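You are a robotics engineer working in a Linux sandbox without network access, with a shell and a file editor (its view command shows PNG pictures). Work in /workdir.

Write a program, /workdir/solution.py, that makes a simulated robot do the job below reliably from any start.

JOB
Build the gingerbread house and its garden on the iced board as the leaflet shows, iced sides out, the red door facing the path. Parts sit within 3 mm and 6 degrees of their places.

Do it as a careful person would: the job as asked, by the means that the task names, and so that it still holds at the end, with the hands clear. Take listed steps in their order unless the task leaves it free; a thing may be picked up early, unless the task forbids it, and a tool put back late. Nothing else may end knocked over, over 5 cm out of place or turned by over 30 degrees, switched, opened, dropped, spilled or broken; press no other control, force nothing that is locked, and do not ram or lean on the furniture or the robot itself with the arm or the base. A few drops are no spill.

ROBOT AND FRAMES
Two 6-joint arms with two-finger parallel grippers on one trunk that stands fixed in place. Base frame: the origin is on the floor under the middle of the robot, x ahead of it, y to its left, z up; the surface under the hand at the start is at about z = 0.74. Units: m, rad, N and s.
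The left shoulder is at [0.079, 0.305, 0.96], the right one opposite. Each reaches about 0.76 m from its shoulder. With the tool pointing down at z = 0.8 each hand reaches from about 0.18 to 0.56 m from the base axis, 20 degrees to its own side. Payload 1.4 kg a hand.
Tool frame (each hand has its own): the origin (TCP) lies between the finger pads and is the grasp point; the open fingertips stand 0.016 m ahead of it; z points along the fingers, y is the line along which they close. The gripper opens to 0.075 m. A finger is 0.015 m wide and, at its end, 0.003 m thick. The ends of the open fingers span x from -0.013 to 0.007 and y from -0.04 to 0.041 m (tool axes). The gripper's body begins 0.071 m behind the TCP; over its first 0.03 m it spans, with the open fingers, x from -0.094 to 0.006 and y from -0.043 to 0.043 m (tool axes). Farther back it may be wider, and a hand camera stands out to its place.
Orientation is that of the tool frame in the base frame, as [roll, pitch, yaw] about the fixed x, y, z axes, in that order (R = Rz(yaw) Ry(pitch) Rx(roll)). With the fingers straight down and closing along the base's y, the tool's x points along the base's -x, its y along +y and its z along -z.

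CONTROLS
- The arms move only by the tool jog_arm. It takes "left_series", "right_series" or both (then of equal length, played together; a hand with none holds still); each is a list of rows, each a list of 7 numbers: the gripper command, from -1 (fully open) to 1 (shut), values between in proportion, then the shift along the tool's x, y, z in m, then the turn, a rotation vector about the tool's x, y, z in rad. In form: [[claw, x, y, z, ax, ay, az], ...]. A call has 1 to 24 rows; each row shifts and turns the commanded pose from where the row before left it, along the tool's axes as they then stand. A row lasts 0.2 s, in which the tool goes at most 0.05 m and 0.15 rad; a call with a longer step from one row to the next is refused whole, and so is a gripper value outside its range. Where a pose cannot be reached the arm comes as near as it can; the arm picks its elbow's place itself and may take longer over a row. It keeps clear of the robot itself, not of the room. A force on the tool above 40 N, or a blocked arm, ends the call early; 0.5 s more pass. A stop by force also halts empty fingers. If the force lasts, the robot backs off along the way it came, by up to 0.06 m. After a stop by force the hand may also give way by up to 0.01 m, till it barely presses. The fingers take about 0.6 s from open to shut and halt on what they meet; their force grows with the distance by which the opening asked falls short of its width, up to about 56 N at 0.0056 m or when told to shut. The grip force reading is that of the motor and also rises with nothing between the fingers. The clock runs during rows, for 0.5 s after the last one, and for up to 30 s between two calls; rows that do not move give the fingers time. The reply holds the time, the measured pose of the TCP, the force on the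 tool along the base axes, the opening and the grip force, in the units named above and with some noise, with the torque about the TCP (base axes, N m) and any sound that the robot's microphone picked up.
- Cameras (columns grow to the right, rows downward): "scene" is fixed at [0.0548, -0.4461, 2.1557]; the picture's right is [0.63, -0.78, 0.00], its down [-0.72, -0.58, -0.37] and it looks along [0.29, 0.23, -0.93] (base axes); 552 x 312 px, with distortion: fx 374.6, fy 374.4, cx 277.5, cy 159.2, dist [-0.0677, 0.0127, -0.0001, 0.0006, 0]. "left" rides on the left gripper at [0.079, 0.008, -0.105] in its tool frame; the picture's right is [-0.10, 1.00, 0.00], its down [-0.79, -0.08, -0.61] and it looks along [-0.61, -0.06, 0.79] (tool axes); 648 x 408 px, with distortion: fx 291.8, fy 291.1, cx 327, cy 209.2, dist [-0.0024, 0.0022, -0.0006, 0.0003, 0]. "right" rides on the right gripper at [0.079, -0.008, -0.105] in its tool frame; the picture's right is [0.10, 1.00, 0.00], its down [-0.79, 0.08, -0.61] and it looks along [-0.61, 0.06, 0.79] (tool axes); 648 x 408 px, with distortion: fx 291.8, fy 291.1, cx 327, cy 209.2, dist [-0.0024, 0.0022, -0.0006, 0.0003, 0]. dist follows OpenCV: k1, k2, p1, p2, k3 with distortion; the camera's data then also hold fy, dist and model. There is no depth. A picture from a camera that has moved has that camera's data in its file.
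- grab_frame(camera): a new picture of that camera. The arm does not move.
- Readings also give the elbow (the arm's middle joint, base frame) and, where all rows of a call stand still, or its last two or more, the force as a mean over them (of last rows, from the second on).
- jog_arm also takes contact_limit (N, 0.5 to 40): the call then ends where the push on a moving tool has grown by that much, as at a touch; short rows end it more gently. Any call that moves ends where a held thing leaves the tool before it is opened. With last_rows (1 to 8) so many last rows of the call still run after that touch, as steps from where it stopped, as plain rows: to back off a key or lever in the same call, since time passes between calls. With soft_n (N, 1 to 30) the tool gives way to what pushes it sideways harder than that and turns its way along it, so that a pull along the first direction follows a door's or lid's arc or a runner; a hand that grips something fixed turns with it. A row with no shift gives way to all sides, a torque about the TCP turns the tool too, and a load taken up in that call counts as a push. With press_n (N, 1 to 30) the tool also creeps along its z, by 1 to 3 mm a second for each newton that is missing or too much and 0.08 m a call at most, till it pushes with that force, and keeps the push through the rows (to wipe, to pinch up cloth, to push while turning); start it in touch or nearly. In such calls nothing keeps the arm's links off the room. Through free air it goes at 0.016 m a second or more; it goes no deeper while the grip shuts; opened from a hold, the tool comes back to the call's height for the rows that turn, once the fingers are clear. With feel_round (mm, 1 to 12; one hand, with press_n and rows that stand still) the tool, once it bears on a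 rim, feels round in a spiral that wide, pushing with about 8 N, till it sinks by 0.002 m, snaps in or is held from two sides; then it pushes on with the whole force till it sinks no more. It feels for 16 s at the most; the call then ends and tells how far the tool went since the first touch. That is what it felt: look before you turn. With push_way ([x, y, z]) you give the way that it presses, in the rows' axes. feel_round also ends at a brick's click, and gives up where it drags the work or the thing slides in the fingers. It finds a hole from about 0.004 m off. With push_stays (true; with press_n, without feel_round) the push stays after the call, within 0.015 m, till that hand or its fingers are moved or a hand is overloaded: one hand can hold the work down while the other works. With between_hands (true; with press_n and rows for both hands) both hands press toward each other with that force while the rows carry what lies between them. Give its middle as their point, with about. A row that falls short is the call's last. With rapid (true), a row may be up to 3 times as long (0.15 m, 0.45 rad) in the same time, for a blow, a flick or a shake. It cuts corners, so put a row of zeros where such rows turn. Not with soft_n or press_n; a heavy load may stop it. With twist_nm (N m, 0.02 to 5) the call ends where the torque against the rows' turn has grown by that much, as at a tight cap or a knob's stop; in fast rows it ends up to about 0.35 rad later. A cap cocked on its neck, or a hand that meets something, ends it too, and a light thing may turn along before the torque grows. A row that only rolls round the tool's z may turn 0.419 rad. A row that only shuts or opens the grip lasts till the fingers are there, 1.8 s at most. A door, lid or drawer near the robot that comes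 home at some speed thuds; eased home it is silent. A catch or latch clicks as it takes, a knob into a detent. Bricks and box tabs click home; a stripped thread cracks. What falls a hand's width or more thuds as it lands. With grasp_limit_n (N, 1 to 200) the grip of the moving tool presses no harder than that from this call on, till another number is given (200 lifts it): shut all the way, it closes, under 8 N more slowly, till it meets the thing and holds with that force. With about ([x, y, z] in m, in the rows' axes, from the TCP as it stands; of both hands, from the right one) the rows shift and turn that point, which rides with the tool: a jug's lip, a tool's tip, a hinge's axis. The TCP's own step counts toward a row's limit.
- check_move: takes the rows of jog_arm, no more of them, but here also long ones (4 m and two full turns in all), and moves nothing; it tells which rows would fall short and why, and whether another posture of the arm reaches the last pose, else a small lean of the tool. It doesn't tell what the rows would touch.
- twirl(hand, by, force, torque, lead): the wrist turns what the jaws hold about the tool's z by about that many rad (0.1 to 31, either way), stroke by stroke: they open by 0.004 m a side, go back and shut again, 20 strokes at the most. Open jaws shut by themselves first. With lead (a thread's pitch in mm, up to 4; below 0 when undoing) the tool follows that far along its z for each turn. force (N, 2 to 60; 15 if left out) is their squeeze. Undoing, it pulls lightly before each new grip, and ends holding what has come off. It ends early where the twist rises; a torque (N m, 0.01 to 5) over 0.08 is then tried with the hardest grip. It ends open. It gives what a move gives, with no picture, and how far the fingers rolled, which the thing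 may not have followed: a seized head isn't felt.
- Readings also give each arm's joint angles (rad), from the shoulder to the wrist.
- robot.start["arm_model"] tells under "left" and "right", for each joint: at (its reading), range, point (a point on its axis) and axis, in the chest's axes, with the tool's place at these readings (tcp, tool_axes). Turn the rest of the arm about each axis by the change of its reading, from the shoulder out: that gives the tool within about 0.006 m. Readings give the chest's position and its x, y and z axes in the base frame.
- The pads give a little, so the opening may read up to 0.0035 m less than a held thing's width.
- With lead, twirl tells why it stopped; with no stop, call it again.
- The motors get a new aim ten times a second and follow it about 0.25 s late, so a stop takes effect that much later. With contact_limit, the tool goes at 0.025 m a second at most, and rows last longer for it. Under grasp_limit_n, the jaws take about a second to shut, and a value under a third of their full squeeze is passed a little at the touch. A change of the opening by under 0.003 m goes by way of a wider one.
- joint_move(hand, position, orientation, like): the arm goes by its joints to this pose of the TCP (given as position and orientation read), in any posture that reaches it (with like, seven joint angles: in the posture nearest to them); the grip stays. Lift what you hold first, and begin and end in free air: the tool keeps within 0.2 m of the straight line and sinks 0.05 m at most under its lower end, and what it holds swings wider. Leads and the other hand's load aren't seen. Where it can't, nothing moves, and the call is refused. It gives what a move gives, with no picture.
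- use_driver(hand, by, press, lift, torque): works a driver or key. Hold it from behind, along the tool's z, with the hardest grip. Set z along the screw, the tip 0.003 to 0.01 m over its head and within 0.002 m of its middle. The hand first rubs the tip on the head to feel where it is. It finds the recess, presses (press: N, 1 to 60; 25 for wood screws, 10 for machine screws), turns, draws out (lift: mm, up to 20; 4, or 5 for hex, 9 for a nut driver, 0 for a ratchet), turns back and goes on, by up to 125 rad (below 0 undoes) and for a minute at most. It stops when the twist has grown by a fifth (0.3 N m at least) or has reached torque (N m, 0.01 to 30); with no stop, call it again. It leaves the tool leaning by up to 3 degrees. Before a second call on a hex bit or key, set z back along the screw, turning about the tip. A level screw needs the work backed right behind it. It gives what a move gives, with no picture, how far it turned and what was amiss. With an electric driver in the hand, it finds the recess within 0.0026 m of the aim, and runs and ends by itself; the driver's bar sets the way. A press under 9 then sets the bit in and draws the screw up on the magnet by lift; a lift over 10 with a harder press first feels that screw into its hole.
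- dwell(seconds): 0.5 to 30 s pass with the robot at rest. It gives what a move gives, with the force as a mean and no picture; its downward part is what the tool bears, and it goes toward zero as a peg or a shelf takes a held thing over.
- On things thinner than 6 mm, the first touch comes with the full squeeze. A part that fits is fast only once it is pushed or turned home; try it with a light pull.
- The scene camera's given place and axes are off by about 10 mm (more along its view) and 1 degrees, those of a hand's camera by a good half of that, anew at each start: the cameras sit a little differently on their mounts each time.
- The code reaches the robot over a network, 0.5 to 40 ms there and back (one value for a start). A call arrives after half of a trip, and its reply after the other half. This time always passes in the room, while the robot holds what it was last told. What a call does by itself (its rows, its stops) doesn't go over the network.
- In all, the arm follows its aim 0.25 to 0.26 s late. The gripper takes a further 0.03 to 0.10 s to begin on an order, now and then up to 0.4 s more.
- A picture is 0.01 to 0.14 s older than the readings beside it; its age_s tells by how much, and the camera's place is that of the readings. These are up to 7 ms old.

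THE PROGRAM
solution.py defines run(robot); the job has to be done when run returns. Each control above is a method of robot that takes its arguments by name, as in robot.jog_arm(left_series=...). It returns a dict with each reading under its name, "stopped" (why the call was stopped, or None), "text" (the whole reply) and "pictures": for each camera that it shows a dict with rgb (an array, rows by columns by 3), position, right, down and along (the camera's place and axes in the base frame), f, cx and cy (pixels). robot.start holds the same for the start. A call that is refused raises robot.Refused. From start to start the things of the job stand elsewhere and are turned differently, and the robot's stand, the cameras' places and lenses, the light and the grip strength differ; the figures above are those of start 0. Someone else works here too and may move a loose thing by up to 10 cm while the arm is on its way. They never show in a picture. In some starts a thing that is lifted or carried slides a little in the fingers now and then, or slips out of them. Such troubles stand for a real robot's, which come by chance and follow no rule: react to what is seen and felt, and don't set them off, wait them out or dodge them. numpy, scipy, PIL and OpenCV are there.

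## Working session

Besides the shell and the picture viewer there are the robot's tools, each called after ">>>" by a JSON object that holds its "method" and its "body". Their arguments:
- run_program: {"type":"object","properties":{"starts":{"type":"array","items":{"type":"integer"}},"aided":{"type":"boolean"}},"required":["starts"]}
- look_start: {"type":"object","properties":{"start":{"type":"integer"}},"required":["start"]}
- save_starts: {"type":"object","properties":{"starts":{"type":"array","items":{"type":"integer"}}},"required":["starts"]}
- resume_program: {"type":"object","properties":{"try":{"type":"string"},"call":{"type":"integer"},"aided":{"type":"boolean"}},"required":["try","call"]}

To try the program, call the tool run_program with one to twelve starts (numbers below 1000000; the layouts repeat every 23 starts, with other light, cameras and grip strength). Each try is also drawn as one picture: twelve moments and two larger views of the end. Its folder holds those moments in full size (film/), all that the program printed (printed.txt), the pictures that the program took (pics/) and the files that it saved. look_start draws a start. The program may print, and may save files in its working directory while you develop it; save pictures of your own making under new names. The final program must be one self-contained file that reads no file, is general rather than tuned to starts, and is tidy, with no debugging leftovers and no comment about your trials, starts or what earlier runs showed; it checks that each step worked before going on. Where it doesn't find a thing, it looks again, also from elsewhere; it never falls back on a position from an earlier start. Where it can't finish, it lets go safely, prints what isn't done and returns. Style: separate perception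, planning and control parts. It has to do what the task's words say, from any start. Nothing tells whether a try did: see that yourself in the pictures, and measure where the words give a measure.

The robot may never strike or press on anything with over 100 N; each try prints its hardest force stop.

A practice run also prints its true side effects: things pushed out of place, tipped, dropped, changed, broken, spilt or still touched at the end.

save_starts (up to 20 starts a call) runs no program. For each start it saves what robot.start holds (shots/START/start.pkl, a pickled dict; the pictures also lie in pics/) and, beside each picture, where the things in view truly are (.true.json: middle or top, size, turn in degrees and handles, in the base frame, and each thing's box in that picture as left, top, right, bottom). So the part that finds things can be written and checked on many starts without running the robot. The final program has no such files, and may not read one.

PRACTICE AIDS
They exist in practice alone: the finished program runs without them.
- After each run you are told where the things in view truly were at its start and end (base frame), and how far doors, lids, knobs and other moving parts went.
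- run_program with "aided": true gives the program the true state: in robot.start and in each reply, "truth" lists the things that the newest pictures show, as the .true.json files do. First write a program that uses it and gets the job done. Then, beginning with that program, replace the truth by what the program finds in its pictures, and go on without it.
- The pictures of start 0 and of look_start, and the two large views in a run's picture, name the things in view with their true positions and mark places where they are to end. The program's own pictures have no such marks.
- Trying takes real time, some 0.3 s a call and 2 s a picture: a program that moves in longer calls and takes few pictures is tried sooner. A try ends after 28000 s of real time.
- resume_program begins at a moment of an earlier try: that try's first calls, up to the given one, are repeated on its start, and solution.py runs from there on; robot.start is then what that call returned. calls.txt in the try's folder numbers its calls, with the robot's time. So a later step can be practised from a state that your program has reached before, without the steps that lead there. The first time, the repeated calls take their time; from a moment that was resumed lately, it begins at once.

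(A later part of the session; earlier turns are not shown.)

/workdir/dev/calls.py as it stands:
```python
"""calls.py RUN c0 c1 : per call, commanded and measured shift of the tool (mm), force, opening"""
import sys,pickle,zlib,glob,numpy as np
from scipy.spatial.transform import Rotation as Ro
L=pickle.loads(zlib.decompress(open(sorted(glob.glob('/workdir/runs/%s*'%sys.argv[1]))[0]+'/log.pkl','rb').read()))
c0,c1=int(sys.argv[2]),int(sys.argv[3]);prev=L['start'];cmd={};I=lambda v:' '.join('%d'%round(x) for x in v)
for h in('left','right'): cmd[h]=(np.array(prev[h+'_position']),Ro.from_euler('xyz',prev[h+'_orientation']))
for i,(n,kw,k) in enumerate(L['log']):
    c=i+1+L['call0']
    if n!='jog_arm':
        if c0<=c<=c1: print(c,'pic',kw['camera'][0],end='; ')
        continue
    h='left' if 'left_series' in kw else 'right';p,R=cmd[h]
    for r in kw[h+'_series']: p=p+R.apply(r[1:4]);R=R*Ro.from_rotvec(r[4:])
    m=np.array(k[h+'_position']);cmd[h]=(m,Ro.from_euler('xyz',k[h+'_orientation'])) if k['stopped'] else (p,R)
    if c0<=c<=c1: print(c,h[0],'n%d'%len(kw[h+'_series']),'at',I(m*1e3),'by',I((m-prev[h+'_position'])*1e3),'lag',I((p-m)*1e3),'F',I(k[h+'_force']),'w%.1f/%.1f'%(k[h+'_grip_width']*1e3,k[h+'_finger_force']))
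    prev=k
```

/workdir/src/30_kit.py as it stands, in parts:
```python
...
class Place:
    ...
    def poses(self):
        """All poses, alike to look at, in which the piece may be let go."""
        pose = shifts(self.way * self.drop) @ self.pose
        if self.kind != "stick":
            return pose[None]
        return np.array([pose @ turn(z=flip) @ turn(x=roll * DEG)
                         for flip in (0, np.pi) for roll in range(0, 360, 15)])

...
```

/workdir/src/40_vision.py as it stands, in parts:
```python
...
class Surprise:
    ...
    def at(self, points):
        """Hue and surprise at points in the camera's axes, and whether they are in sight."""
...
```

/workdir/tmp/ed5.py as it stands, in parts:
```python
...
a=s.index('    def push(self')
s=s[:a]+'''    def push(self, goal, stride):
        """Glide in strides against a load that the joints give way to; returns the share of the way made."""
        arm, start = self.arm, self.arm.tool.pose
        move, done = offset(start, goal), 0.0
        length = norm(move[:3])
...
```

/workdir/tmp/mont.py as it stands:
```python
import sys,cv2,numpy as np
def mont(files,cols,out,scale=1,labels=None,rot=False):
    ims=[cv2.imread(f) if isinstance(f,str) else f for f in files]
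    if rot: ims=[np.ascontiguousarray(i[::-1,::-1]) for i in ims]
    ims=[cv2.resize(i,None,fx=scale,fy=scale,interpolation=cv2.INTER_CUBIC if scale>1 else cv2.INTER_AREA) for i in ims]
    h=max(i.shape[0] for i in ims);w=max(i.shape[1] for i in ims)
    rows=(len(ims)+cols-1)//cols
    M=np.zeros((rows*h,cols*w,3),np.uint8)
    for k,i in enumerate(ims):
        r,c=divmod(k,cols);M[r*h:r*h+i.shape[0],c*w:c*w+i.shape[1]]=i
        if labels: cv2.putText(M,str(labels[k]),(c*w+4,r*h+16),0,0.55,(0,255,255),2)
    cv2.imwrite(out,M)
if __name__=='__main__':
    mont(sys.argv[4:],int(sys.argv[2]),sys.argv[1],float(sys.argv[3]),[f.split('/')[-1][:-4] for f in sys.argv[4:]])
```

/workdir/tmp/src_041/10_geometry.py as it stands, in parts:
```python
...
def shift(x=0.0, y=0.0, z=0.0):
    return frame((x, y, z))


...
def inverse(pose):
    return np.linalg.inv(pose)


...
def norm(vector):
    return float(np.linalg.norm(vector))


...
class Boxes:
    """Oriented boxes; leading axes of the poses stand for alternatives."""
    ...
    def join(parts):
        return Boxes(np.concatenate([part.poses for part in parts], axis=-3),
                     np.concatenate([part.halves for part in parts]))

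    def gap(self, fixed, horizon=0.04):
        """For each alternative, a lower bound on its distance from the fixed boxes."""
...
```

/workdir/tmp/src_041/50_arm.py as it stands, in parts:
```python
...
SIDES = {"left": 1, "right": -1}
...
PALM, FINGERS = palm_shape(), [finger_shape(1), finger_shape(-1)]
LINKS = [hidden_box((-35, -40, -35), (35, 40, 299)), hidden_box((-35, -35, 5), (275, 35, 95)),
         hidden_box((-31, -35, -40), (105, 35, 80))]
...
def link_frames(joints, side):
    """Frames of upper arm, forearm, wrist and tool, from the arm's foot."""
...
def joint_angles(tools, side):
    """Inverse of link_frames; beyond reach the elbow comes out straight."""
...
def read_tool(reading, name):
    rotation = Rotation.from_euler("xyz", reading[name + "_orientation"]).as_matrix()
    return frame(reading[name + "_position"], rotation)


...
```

```bash
cd /workdir && grep -c "placed" runs/04[0-8]*/notes.txt | tr '\n' ' ' | sed 's/runs\///g; s/\/notes.txt//g'; echo; grep -H -E "slipped|SLID|left the tool|thud" runs/04[0-18]*/notes.txt runs/03[89]*/notes.txt runs/04[5-7]*/notes.txt | sed 's/runs\///g; s/\/notes.txt//g' | cut -c1-130 | head -80
```

```text
040_start11:9 040_start2:13 040_start21:5 040_start22:8 041_start23:1 041_start26:6 041_start30:0 041_start34:1 041_start39:0 041_start42:13 041_start44:11 041_start45:9 042_start23:0 042_start26:0 042_start34:0 042_start47:0 042_start50:0 043_start23:0 043_start45:0 044_start23:0 044_start34:0 044_start50:0 045_start23:0 045_start26:0 045_start34:0 045_start39:0 045_start47:0 045_start50:0 046_start23:0 046_start34:0 046_start39:0 046_start50:0 047_start25:0 047_start34:0 047_start44:0 047_start45:0 048_start24:0 048_start27:1 048_start32:0 048_start35:9 048_start37:15 048_start49:6 048_start62:0 048_start67:14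 
040_start11:   SLID fit73 [-2  0  3 -6  5 -3]
040_start11:  !! call 320 STOPPED stopped in row 1 (left hand): the held thing left the tool; the commanded pose is now the measur
040_start11:  !! call 393 STOPPED stopped in row 1 (left hand): the held thing left the tool; the commanded pose is now the measur
040_start2:   SLID fit13 [ -4   0   3  -1 -10  17]
040_start2:   SLID fit22 [-6 -1  1  2 -3  1]
040_start2:  !! call 361 STOPPED stopped in row 1 (right hand): the held thing left the tool; the commanded pose is now the measur
040_start2:  !! call 364 STOPPED stopped in row 3 (right hand): the held thing left the tool; the commanded pose is now the measur
040_start21: h(-0.5 -2.3 13.4) p33(0.2 -0.7 5.9)F3 h(0.2 -0.7 5.9) p34(-0.1 -0.5 4.1)F3 h(-0.8 1.5 12.7) p36(-0.8 0.1 3.8)F5 h(-0.
040_start22:   SLID fit18 [ 7  0  1 18 14  7]
040_start22:   SLID fit25 [ 4  0 -3 10 80  8]
040_start22:   SLID fit46 [-2  0  3 14 -5  8]
040_start22:   SLID fit47 [  5   1 -11 -13  84  10]
040_start22:   SLID fit53 [ 3  0 -6 -8 55 -4]
040_start22:   SLID fit60 [ -5   0 -11   1  39  11]
040_start22:   SLID fit73 [  5   0 -11  -3   4 -19]
040_start22: h(0.7 0.3 9.4)  !! call 415 STOPPED stopped in row 7 (right hand): the held thing left the tool; the commanded pose i
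041_start23:  !! call 93 STOPPED stopped in row 2 (left hand): the held thing left the tool; the commanded pose is now the measure
041_start26:   SLID fit22 [ -5   0   1 -93 614  21]
041_start26:   SLID fit60 [ -1   0   3   3 -15  -4]
041_start26:   SLID fit110 [  1   2   2 162  -7 -53]
041_start26:  !! call 482 STOPPED stopped in row 5 (left hand): the held thing left the tool; the commanded pose is now the measur
041_start26:  !! call 482 heard: thud
041_start26:Trying again: a piece has slipped out of the fingers.
041_start30:   SLID fit13 [-1  0  3  7 -5 -1]
041_start30:  !! call 69 STOPPED stopped in row 15 (left hand): the held thing left the tool; the commanded pose is now the measur
041_start30:Trying again: a piece has slipped out of the fingers.
041_start39:  !! call 63 STOPPED stopped in row 2 (right hand): the held thing left the tool; the commanded pose is now the measur
041_start42:   SLID fit26 [ -4   0  -2 -22  30  22]
041_start42:   SLID fit95 [ -2   0   0   5 -69   1]
041_start42:   SLID fit135 [  0   0   0 -12 -60   5]
041_start44:   SLID fit17 [ -1   0   0  -4 156  -7]
041_start44:   SLID fit57 [  0   0  -5  -3 -10  -3]
041_start44:   SLID fit65 [-2  0 -4  2 21  4]
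041_start44:   SLID fit80 [   0   -2    1 -116   -2   71]
041_start45:  !! call 299 STOPPED stopped in row 5 (right hand): the held thing left the tool; the commanded pose is now the measu
041_start45:Trying again: a piece has slipped out of the fingers.
041_start45:  !! call 317 STOPPED stopped in row 2 (right hand): the held thing left the tool; the commanded pose is now the measu
041_start45:   SLID fit124 [ 1  0 -1 -9 72  3]
048_start27:   SLID fit14 [-2 -1 -4 -8 -1  2]
048_start35:   SLID fit148 [  1   0   3 -22   0  13]
048_start35:  !! call 800 STOPPED stopped in row 8 (left hand): the held thing left the tool; the commanded pose is now the measur
048_start35:Trying again: a piece has slipped out of the fingers.
048_start37:   SLID fit34 [ 1  0 -3 23 -4 -3]
048_start37:   SLID fit72 [  0   1   1  98  -4 -55]
048_start37:   SLID fit114 [ -1   1  -1  -2 -62 -10]
048_start49:   SLID fit30 [-1  0  4  1 -5 -3]
048_start49:  !! call 385 STOPPED stopped in row 9 (right hand): the held thing left the tool; the commanded pose is now the measu
048_start49:  !! call 385 heard: thud
048_start49:Trying again: a piece has slipped out of the fingers.
048_start67:   SLID fit76 [  0  -1   2 -77   2  51]
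048_start67: p441(-5.6 7.8 85.6)F5   SLID fit110 [-6  0 -8 16  5 15]
048_start67: p445(-13.8 27.1 16.5 ~0.6)F2 p447(-12.8 26.5 26.6 ~0.6)F0   SLID fit115 [  7   0   8 -17 -24 -18]
038_start2:   SLID fit22 [ 24   1 -28 -10  52  24]
039_start2:   SLID fit13 [-1  0  4  0  4 -2]
039_start2:   SLID fit37 [ 3  0 -2 -1 13 13]
039_start2:   SLID fit47 [  2   0  -5  -7 -99  -9]
039_start2:   SLID fit52 [ 0  0  1  0 74  4]
039_start2:   SLID fit64 [-3  0  3  1  7  3]
039_start2:   SLID fit74 [ -2   0   3   1 -20   4]
039_start2:   SLID fit84 [ -4   0   6   7 -29  -7]
039_start2:   SLID fit89 [  3   0  -2 -13  41   8]
039_start2:   SLID fit96 [ -3   0  -2 -12  -2  -4]
039_start2:   SLID fit105 [ -2   0   3   1 -13   1]
039_start2:   SLID fit154 [  2   0  -3 -11   3   6]
039_start2:   SLID fit221 [ 3  0 -3 -3  4 -6]
039_start2:   SLID fit235 [ 2  0 -5 -3  2 -1]
039_start2:   SLID fit245 [-1  0  3 -1 -8 -1]
039_start2:  !! call 607 STOPPED stopped in row 7 (right hand): the held thing left the tool; the commanded pose is now the measur
039_start2:Trying again: the right arm was stopped: stopped in row 7 (right hand): the held thing left the tool; the commanded pos
039_start2:  !! call 609 STOPPED stopped in row 9 (right hand): the held thing left the tool; the commanded pose is now the measur
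039_start2:Trying again: the right arm was stopped: stopped in row 9 (right hand): the held thing left the tool; the commanded pos
039_start2:  !! call 610 STOPPED stopped in row 7 (right hand): the held thing left the tool; the commanded pose is now the measur
039_start2:Trying again: the right arm was stopped: stopped in row 7 (right hand): the held thing left the tool; the commanded pos
039_start2:  !! call 611 STOPPED stopped in row 7 (right hand): the held thing left the tool; the commanded pose is now the measur
039_start2:Trying again: the right arm was stopped: stopped in row 7 (right hand): the held thing left the tool; the commanded pos
039_start2:  !! call 614 STOPPED stopped in row 6 (right hand): the held thing left the tool; the commanded pose is now the measur
039_start2:Trying again: the right arm was stopped: stopped in row 6 (right hand): the held thing left the tool; the commanded pos
039_start2:  !! call 617 STOPPED stopped in row 5 (right hand): the held thing left the tool; the commanded pose is now the measur
039_start2:Trying again: the right arm was stopped: stopped in row 5 (right hand): the held thing left the tool; the commanded pos
039_start2:  !! call 620 STOPPED stopped in row 5 (right hand): the held thing left the tool; the commanded pose is now the measur
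```

```bash
cd /workdir && cat tmp/q5.py; grep -H -E "would meet|out of reach|joint . " runs/04[0-8]*/notes.txt | sed 's/runs\///g; s/\/notes.txt//g' | grep -o -E "^[0-9]+_start[0-9]+|call [0-9]+ [^!]*" | paste -sd' ' | cut -c1-3500
```

```text
exec(open('/workdir/dev/replay.py').read())
R=Replay(sys.argv[1]);W=R.W
for c in map(int,sys.argv[2:]):
    R.at(max(k for k in R.L['states'] if k<=c))
    for a in W.arms: a.take_reading(R.reply(c))
    l,r=W.arms;A,Bx=l.boxes(load=False),r.boxes(load=False)
    G=np.array([[float(Boxes(A.poses[i:i+1],A.halves[i:i+1]).gap(Boxes(Bx.poses[j:j+1],Bx.halves[j:j+1]),0.15)) for j in range(7)] for i in range(7)])
    i,j=np.unravel_index(G.argmin(),G.shape);N='upper fore wrist palm motor stalk cam'.split()
    print(c,N[i],N[j],'%.0f'%(G.min()*1e3),'all %.0f'%(A.gap(Bx,.15)*1e3),[x for x in R.reply(c)['text'].split('\n') if 'reach' in x][:1])
040_start21 call 210 right hand out of reach, approached as far as the arm can: row 5 (row 5: the arm would meet the other arm; short by 0.004 m and 0.0 rad) 047_start45 call 80 left hand out of reach, approached as far as the arm can: row 17 (row 17: joint 4 at its end (1 is at the shoulder); short by 0.014 m and 0.122 rad) 048_start67 call 433 left hand out of reach, approached as far as the arm can: row 6 (row 6: the arm would meet the other arm; short by 0.021 m and 0.0 rad) 048_start67 call 436 right hand out of reach, approached as far as the arm can: row 3 (row 3: the arm would meet the other arm; short by 0.016 m and 0.017 rad) 048_start67 call 439 right hand out of reach, approached as far as the arm can: row 1 (row 1: the arm would meet the other arm; short by 0.008 m and 0.0 rad) 048_start67 call 441 right hand out of reach, approached as far as the arm can: row 1 (row 1: the arm would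 meet the other arm; short by 0.019 m and 0.017 rad) 048_start67 call 444 right hand out of reach, approached as far as the arm can: row 1 (row 1: the arm would meet the other arm; short by 0.044 m and 0.017 rad) 048_start67 call 445 right hand out of reach, approached as far as the arm can: row 18 (row 18: the arm would meet the other arm; short by 0.014 m and 0.017 rad) 048_start67 call 498 left hand out of reach, approached as far as the arm can: row 5 (row 5: the arm would meet the other arm; short by 0.008 m and 0.0 rad) 048_start67 call 573 left hand out of reach, approached as far as the arm can: row 8 (row 8: joint 4 at its end (1 is at the shoulder); short by 0.019 m and 0.035 rad) 048_start67 call 575 left hand out of reach, approached as far as the arm can: row 1 (row 1: joint 4 at its end (1 is at the shoulder); short by 0.02 m and 0.052 rad) 048_start67 call 610 left hand out of reach, approached as far as the arm can: row 1 (row 1: joint 4 at its end (1 is at the shoulder); short by 0.021 m and 0.052 rad)
```

```bash
cd /workdir && cat > tmp/s3.py <<'E'
exec(open('/workdir/dev/lib.py').read())
import zlib,glob
N='upper fore wrist palm motor stalk cam'.split()
best=np.full((7,7),1.0);bad=[]
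def boxes(k,name):
    side=SIDES[name];foot=shift(0.06,0.3*side,0.96);q=joint_angles(inverse(foot)@read_tool(k,name),side)
    F=[foot@f for f in link_frames(q,side)]
    return Boxes.join([l.boxes.at(p) for l,p in zip(LINKS,F)]+[PALM.boxes.at(F[-1])]),q
Q=[]
for f in sorted(glob.glob('/workdir/runs/04[018]*/log.pkl')):
    L=pickle.loads(zlib.decompress(open(f,'rb').read()))
    for c,(n,kw,k) in enumerate(L['log']):
        if n!='jog_arm': continue
        (A,qa),(Bx,qb)=boxes(k,'left'),boxes(k,'right');Q+=[qa,qb]
        if 'at its end' in k['text']: print(f[14:25],c+1,np.round(qa,2),np.round(qb,2),k['left_joint angles'])
        if A.gap(Bx,0.1)>=0.1: continue
        G=np.array([[float(Boxes(A.poses[i:i+1],A.halves[i:i+1]).gap(Boxes(Bx.poses[j:j+1],Bx.halves[j:j+1]),0.15)) for j in range(7)] for i in range(7)]);G=np.minimum(G,G.T)
        if 'meet the other' in k['text']: bad.append((f[14:25],c+1,[(N[i],N[j],round(G[i,j]*1e3)) for i in range(7) for j in range(i,7) if G[i,j]<0.085]))
        else: best=np.minimum(best,G)
print(N);print(np.round(best*1e3).astype(int))
for b in bad: print(b)
Q=np.array(Q);print(Q.min(0),Q.max(0))
E
python3 tmp/s3.py
```

```text
048_start67 573 [0.23 0.05 1.16 1.52 1.47 0.56] [ 0.23  0.9   1.24  0.96  1.6  -0.78] [0.227, 0.049, 0.0, 1.161, 1.524, 1.47, 0.564]
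048_start67 575 [0.23 0.07 1.1  1.52 1.45 0.6 ] [ 0.85  1.06  0.78  1.23  1.6  -0.69] [0.23, 0.07, 0.0, 1.101, 1.525, 1.447, 0.602]
048_start67 610 [0.21 0.06 1.14 1.52 1.44 0.6 ] [ 0.47  0.47  1.78  0.7   1.37 -1.06] [0.208, 0.058, 0.0, 1.141, 1.524, 1.445, 0.602]
['upper', 'fore', 'wrist', 'palm', 'motor', 'stalk', 'cam']
[[150  77  31  73  62  62  36]
 [ 77  84  34  54  70  85  54]
 [ 31  34  37  26  51  42  18]
 [ 73  54  26  24  44  25  11]
 [ 62  70  51  44  75  53  31]
 [ 62  85  42  25  53  63  31]
 [ 36  54  18  11  31  31   9]]
('048_start67', 433, [('upper', 'wrist', 45), ('upper', 'palm', 77), ('fore', 'wrist', 48), ('fore', 'palm', 63)])
('048_start67', 436, [('upper', 'wrist', 44), ('upper', 'palm', 76), ('fore', 'wrist', 47), ('fore', 'palm', 62), ('fore', 'motor', 85)])
('048_start67', 439, [('upper', 'wrist', 44), ('upper', 'palm', 76), ('fore', 'wrist', 46), ('fore', 'palm', 61), ('fore', 'motor', 84)])
('048_start67', 441, [('upper', 'wrist', 42), ('upper', 'palm', 69), ('upper', 'motor', 84), ('upper', 'cam', 82), ('fore', 'wrist', 49), ('fore', 'palm', 73)])
('048_start67', 444, [('upper', 'wrist', 41), ('upper', 'palm', 68), ('upper', 'motor', 83), ('upper', 'cam', 82), ('fore', 'wrist', 49), ('fore', 'palm', 72)])
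('048_start67', 445, [('upper', 'wrist', 45), ('upper', 'palm', 79), ('fore', 'wrist', 47), ('fore', 'palm', 62), ('fore', 'motor', 85)])
('048_start67', 498, [('upper', 'wrist', 48), ('upper', 'palm', 74), ('fore', 'wrist', 51), ('fore', 'palm', 64)])
[-0.753 -0.924  0.473 -1.491  0.322 -1.991] [1.289 1.33  2.925 1.524 2.738 2.023]
```

```bash
cd /workdir && cat > tmp/s4.py <<'E'
exec(open('/workdir/dev/lib.py').read())
import zlib,glob
def pts(k,name):
    side=SIDES[name];foot=shift(0.06,0.3*side,0.96);q=joint_angles(inverse(foot)@read_tool(k,name),side)
    u,f,w,t=[foot@f for f in link_frames(q,side)]
    P=[u[:3,3],f[:3,3],w[:3,3],(w@shift(x=0.074))[:3,3],t[:3,3]]
    return [np.linspace(a,b,30) for a,b in zip(P,P[1:])]
best=np.full((4,4),1.0);bad=[]
for f in sorted(glob.glob('/workdir/runs/04[018]*/log.pkl')):
    L=pickle.loads(zlib.decompress(open(f,'rb').read()))
    for c,(n,kw,k) in enumerate(L['log']):
        if n!='jog_arm': continue
        A,Bx=pts(k,'left'),pts(k,'right')
        G=np.array([[np.linalg.norm(a[:,None]-b,axis=2).min() for b in Bx] for a in A]);G=np.minimum(G,G.T)
        if 'meet the other' in k['text']: bad.append((f[14:25],c+1,np.round(G[:2]*1e3).astype(int).tolist()))
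        else: best=np.minimum(best,G)
print(np.round(best*1e3).astype(int))
for b in bad: print(b)
E
python3 tmp/s4.py
```

```text
[[318 180 166 164]
 [180 178 164 127]
 [166 164 177 107]
 [164 127 107  25]]
('048_start67', 433, [[443, 201, 181, 179], [201, 192, 172, 156]])
('048_start67', 436, [[442, 200, 180, 177], [200, 191, 171, 154]])
('048_start67', 439, [[441, 199, 180, 177], [199, 190, 170, 154]])
('048_start67', 441, [[441, 201, 178, 175], [201, 189, 172, 163]])
('048_start67', 444, [[441, 201, 177, 173], [201, 189, 171, 162]])
('048_start67', 445, [[442, 200, 181, 179], [200, 190, 171, 155]])
('048_start67', 498, [[446, 209, 186, 181], [209, 201, 177, 153]])
```

```bash
cd /workdir && grep -n -E "57[0-9]|6[01][0-9]" runs/048_start67/notes.txt | cut -c1-330 | head -20; python3 dev/calls.py 048_start67 568 578 | cut -c1-200
```

```text
43:== call 350 t=574 real=530 right cane
47:== call 383 t=626 real=571 left cane
51:== call 413 t=669 real=607 right cane
75:  !! call 573 left hand out of reach, approached as far as the arm can: row 8 (row 8: joint 4 at its end (1 is at the shoulder); short by 0.019 m and 0.035 rad)
76:  !! call 575 left hand out of reach, approached as far as the arm can: row 1 (row 1: joint 4 at its end (1 is at the shoulder); short by 0.02 m and 0.052 rad)
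82:  !! call 610 left hand out of reach, approached as far as the arm can: row 1 (row 1: joint 4 at its end (1 is at the shoulder); short by 0.021 m and 0.052 rad)
83:   TRACK FAILED    fit163 N 611r 612l: fence 59/0.44, board 775/0.82, door gable 176/0.88, window gable 90/0.98, roof 1566/0.95, roof 356/0.98, wall 205/0.87, wall 49/0.71, tall tree 67/1.00, small tree 158/0.90, cane 99/0.89, cane 71/0.77, stick 361/0.93 | left hand 1.3/1, right hand 0.9/2, fence 1.6/25
86: s618(0.8 -3.3 18.3) p619(1.0 -3.6 10.6)F5 p621(0.6 -0.2 2.1)F2 s623(0.6 -0.4 2.9) p624(1.0 0.3 -0.1)F5 s626(0.7 -0.3 0.5) placed630(0.7 -0.3 0.8)
568 r n3 at 506 -234 782 by 2 1 3 lag -12 -13 -5 F -1 0 0 w21.1/0.1
569 r n3 at 506 -234 781 by 0 -1 -1 lag -14 -14 -8 F 2 0 0 w21.1/0.1
570 r n3 at 504 -234 781 by -1 0 0 lag -11 -12 -5 F 0 0 -1 w21.1/0.0
571 r n2 at 504 -234 780 by 0 0 -1 lag -18 -16 -12 F 2 0 1 w6.9/4.3
572 r n7 at 503 -234 802 by -1 0 21 lag -9 -12 -2 F -1 1 0 w6.9/4.7
573 l n20 at 344 193 1134 by -19 154 152 lag -33 141 -114 F 1 -1 0 w74.5/0.0
574 r n20 at 405 44 840 by -98 278 39 lag -24 -12 -30 F -2 -2 0 w6.9/4.5
575 l n24 at 351 185 1146 by 7 -9 11 lag -44 -130 -316 F -2 1 -2 w74.5/0.2
576 l n3 at 342 187 1125 by -9 2 -21 lag -41 -127 -318 F 2 -1 1 w74.5/0.1
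577 pic r; 578 pic l; 
```

```bash
cd /workdir && python3 dev/calls.py 048_start67 430 446 | cut -c1-200; python3 dev/calls.py 040_start21 208 213 | cut -c1-200;python3 dev/calls.py 047_start45 78 84 | cut -c1-200; python3 - <<'E'
import pickle,zlib
L=pickle.loads(zlib.decompress(open('/workdir/runs/048_start67/log.pkl','rb').read()))
n,kw,k=L['log'][432];print(k['text']);print([x for x in k])
E
```

```text
430 r n24 at 447 48 864 by -97 336 25 lag 3 5 -7 F -3 -3 -1 w6.9/5.1
431 r n3 at 457 49 849 by 10 1 -15 lag 3 2 -6 F -2 -2 -1 w6.9/4.9
432 l n24 at 299 77 982 by 28 -288 -150 lag 1 -1 -3 F 0 1 1 w74.5/0.2
433 l n15 at 293 33 950 by -7 -44 -31 lag 36 -34 -110 F -1 0 0 w74.5/0.2
434 pic r; 435 pic l; 436 r n4 at 454 49 847 by -4 0 -2 lag 1 0 -14 F -1 -1 -1 w6.9/5.0
437 pic r; 438 pic l; 439 r n8 at 454 51 849 by 0 2 2 lag -2 -1 -32 F 2 1 -1 w6.9/5.0
440 r n4 at 458 54 896 by 4 4 47 lag -5 -1 -40 F -2 -3 -2 w6.9/4.6
441 r n21 at 460 54 910 by 2 -1 14 lag -8 -3 -93 F -4 -4 -1 w6.9/5.1
442 pic r; 443 pic l; 444 r n6 at 459 54 908 by -2 0 -2 lag -22 -5 -4 F -2 -2 -1 w6.9/4.8
445 r n22 at 475 64 852 by 17 11 -56 lag -24 -8 -24 F 2 1 1 w6.9/4.7
446 r n7 at 476 66 878 by 0 2 25 lag -25 -8 -28 F 0 1 1 w6.9/4.9
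78 r n24 at 380 -320 1084 by -121 -338 236 lag 0 -3 7 F 0 -1 -2 w74.5/0.1
79 r n7 at 273 -365 1126 by -107 -45 42 lag -3 -2 5 F 1 1 0 w74.5/0.1
80 l n22 at 399 388 1001 by 125 23 -124 lag 30 31 -45 F -1 -1 -1 w7.1/6.1
81 l n6 at 351 362 1027 by -49 -27 26 lag 49 27 -26 F 2 1 1 w7.1/6.5
82 l n5 at 290 349 1034 by -61 -13 7 lag 61 13 -7 F 0 0 0 w21.2/0.1
time: 712.4
left_position: [0.2928, 0.0332, 0.9504]
left_orientation: [-2.436, 0.75, -1.997]
left_force: [-0.7, 0.3, -0.3]
left_wrist_torque: [0.01, 0.02, 0.0]
left_grip_width: 0.0745
left_finger_force: 0.2
left_joint angles: [1.178, 0.07, 0.0, 2.056, 0.806, 2.536, 1.927]
left_elbow: [0.0764, 0.2651, 1.2221]
left hand out of reach, approached as far as the arm can: row 6 (row 6: the arm would meet the other arm; short by 0.021 m and 0.0 rad)
right_position: [0.4576, 0.0489, 0.8491]
right_orientation: [-3.072, 0.29, -1.593]
right_force: [-1.1, -2.1, 0.0]
right_wrist_torque: [-0.03, 0.01, 0.0]
right_grip_width: 0.0069
right_finger_force: 5.2
right_joint angles: [0.728, 1.031, 0.0, 0.794, 1.066, 1.408, -0.791]
right_elbow: [0.2446, -0.1347, 1.0954]
left joints allow a turn about the tool's z of: [0.0, 0.0]
chest position: [-0.0002, -0.0002, 0.9601]
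chest axes: [[1.0, 0.0, 0.0], [0.0, 1.0, 0.0], [0.0, 0.0, 1.0]]
['stopped', 'text', 'time', 'left_position', 'left_orientation', 'left_force', 'left_wrist_torque', 'left_grip_width', 'left_finger_force', 'left_joint angles', 'left_elbow', 'left hand out of reach, approached as far as the arm can', 'right_position', 'right_orientation', 'right_force', 'right_wrist_torque', 'right_grip_width', 'right_finger_force', 'right_joint angles', 'right_elbow', "left joints allow a turn about the tool's z of", 'chest position', 'chest axes', 'truth', 'pictures']Traceback (most recent call last):
  File "/workdir/dev/calls.py", line 4, in <module>
    L=pickle.loads(zlib.decompress(open(sorted(glob.glob('/workdir/runs/%s*'%sys.argv[1]))[0]+'/log.pkl','rb').read()))
                                   ~~~~^^^^^^^^^^^^^^^^^^^^^^^^^^^^^^^^^^^^^^^^^^^^^^^^^^^^^^^^^^^^^^^^^^^^^^^
FileNotFoundError: [Errno 2] No such file or directory: '/workdir/runs/040_start21/log.pkl'
```

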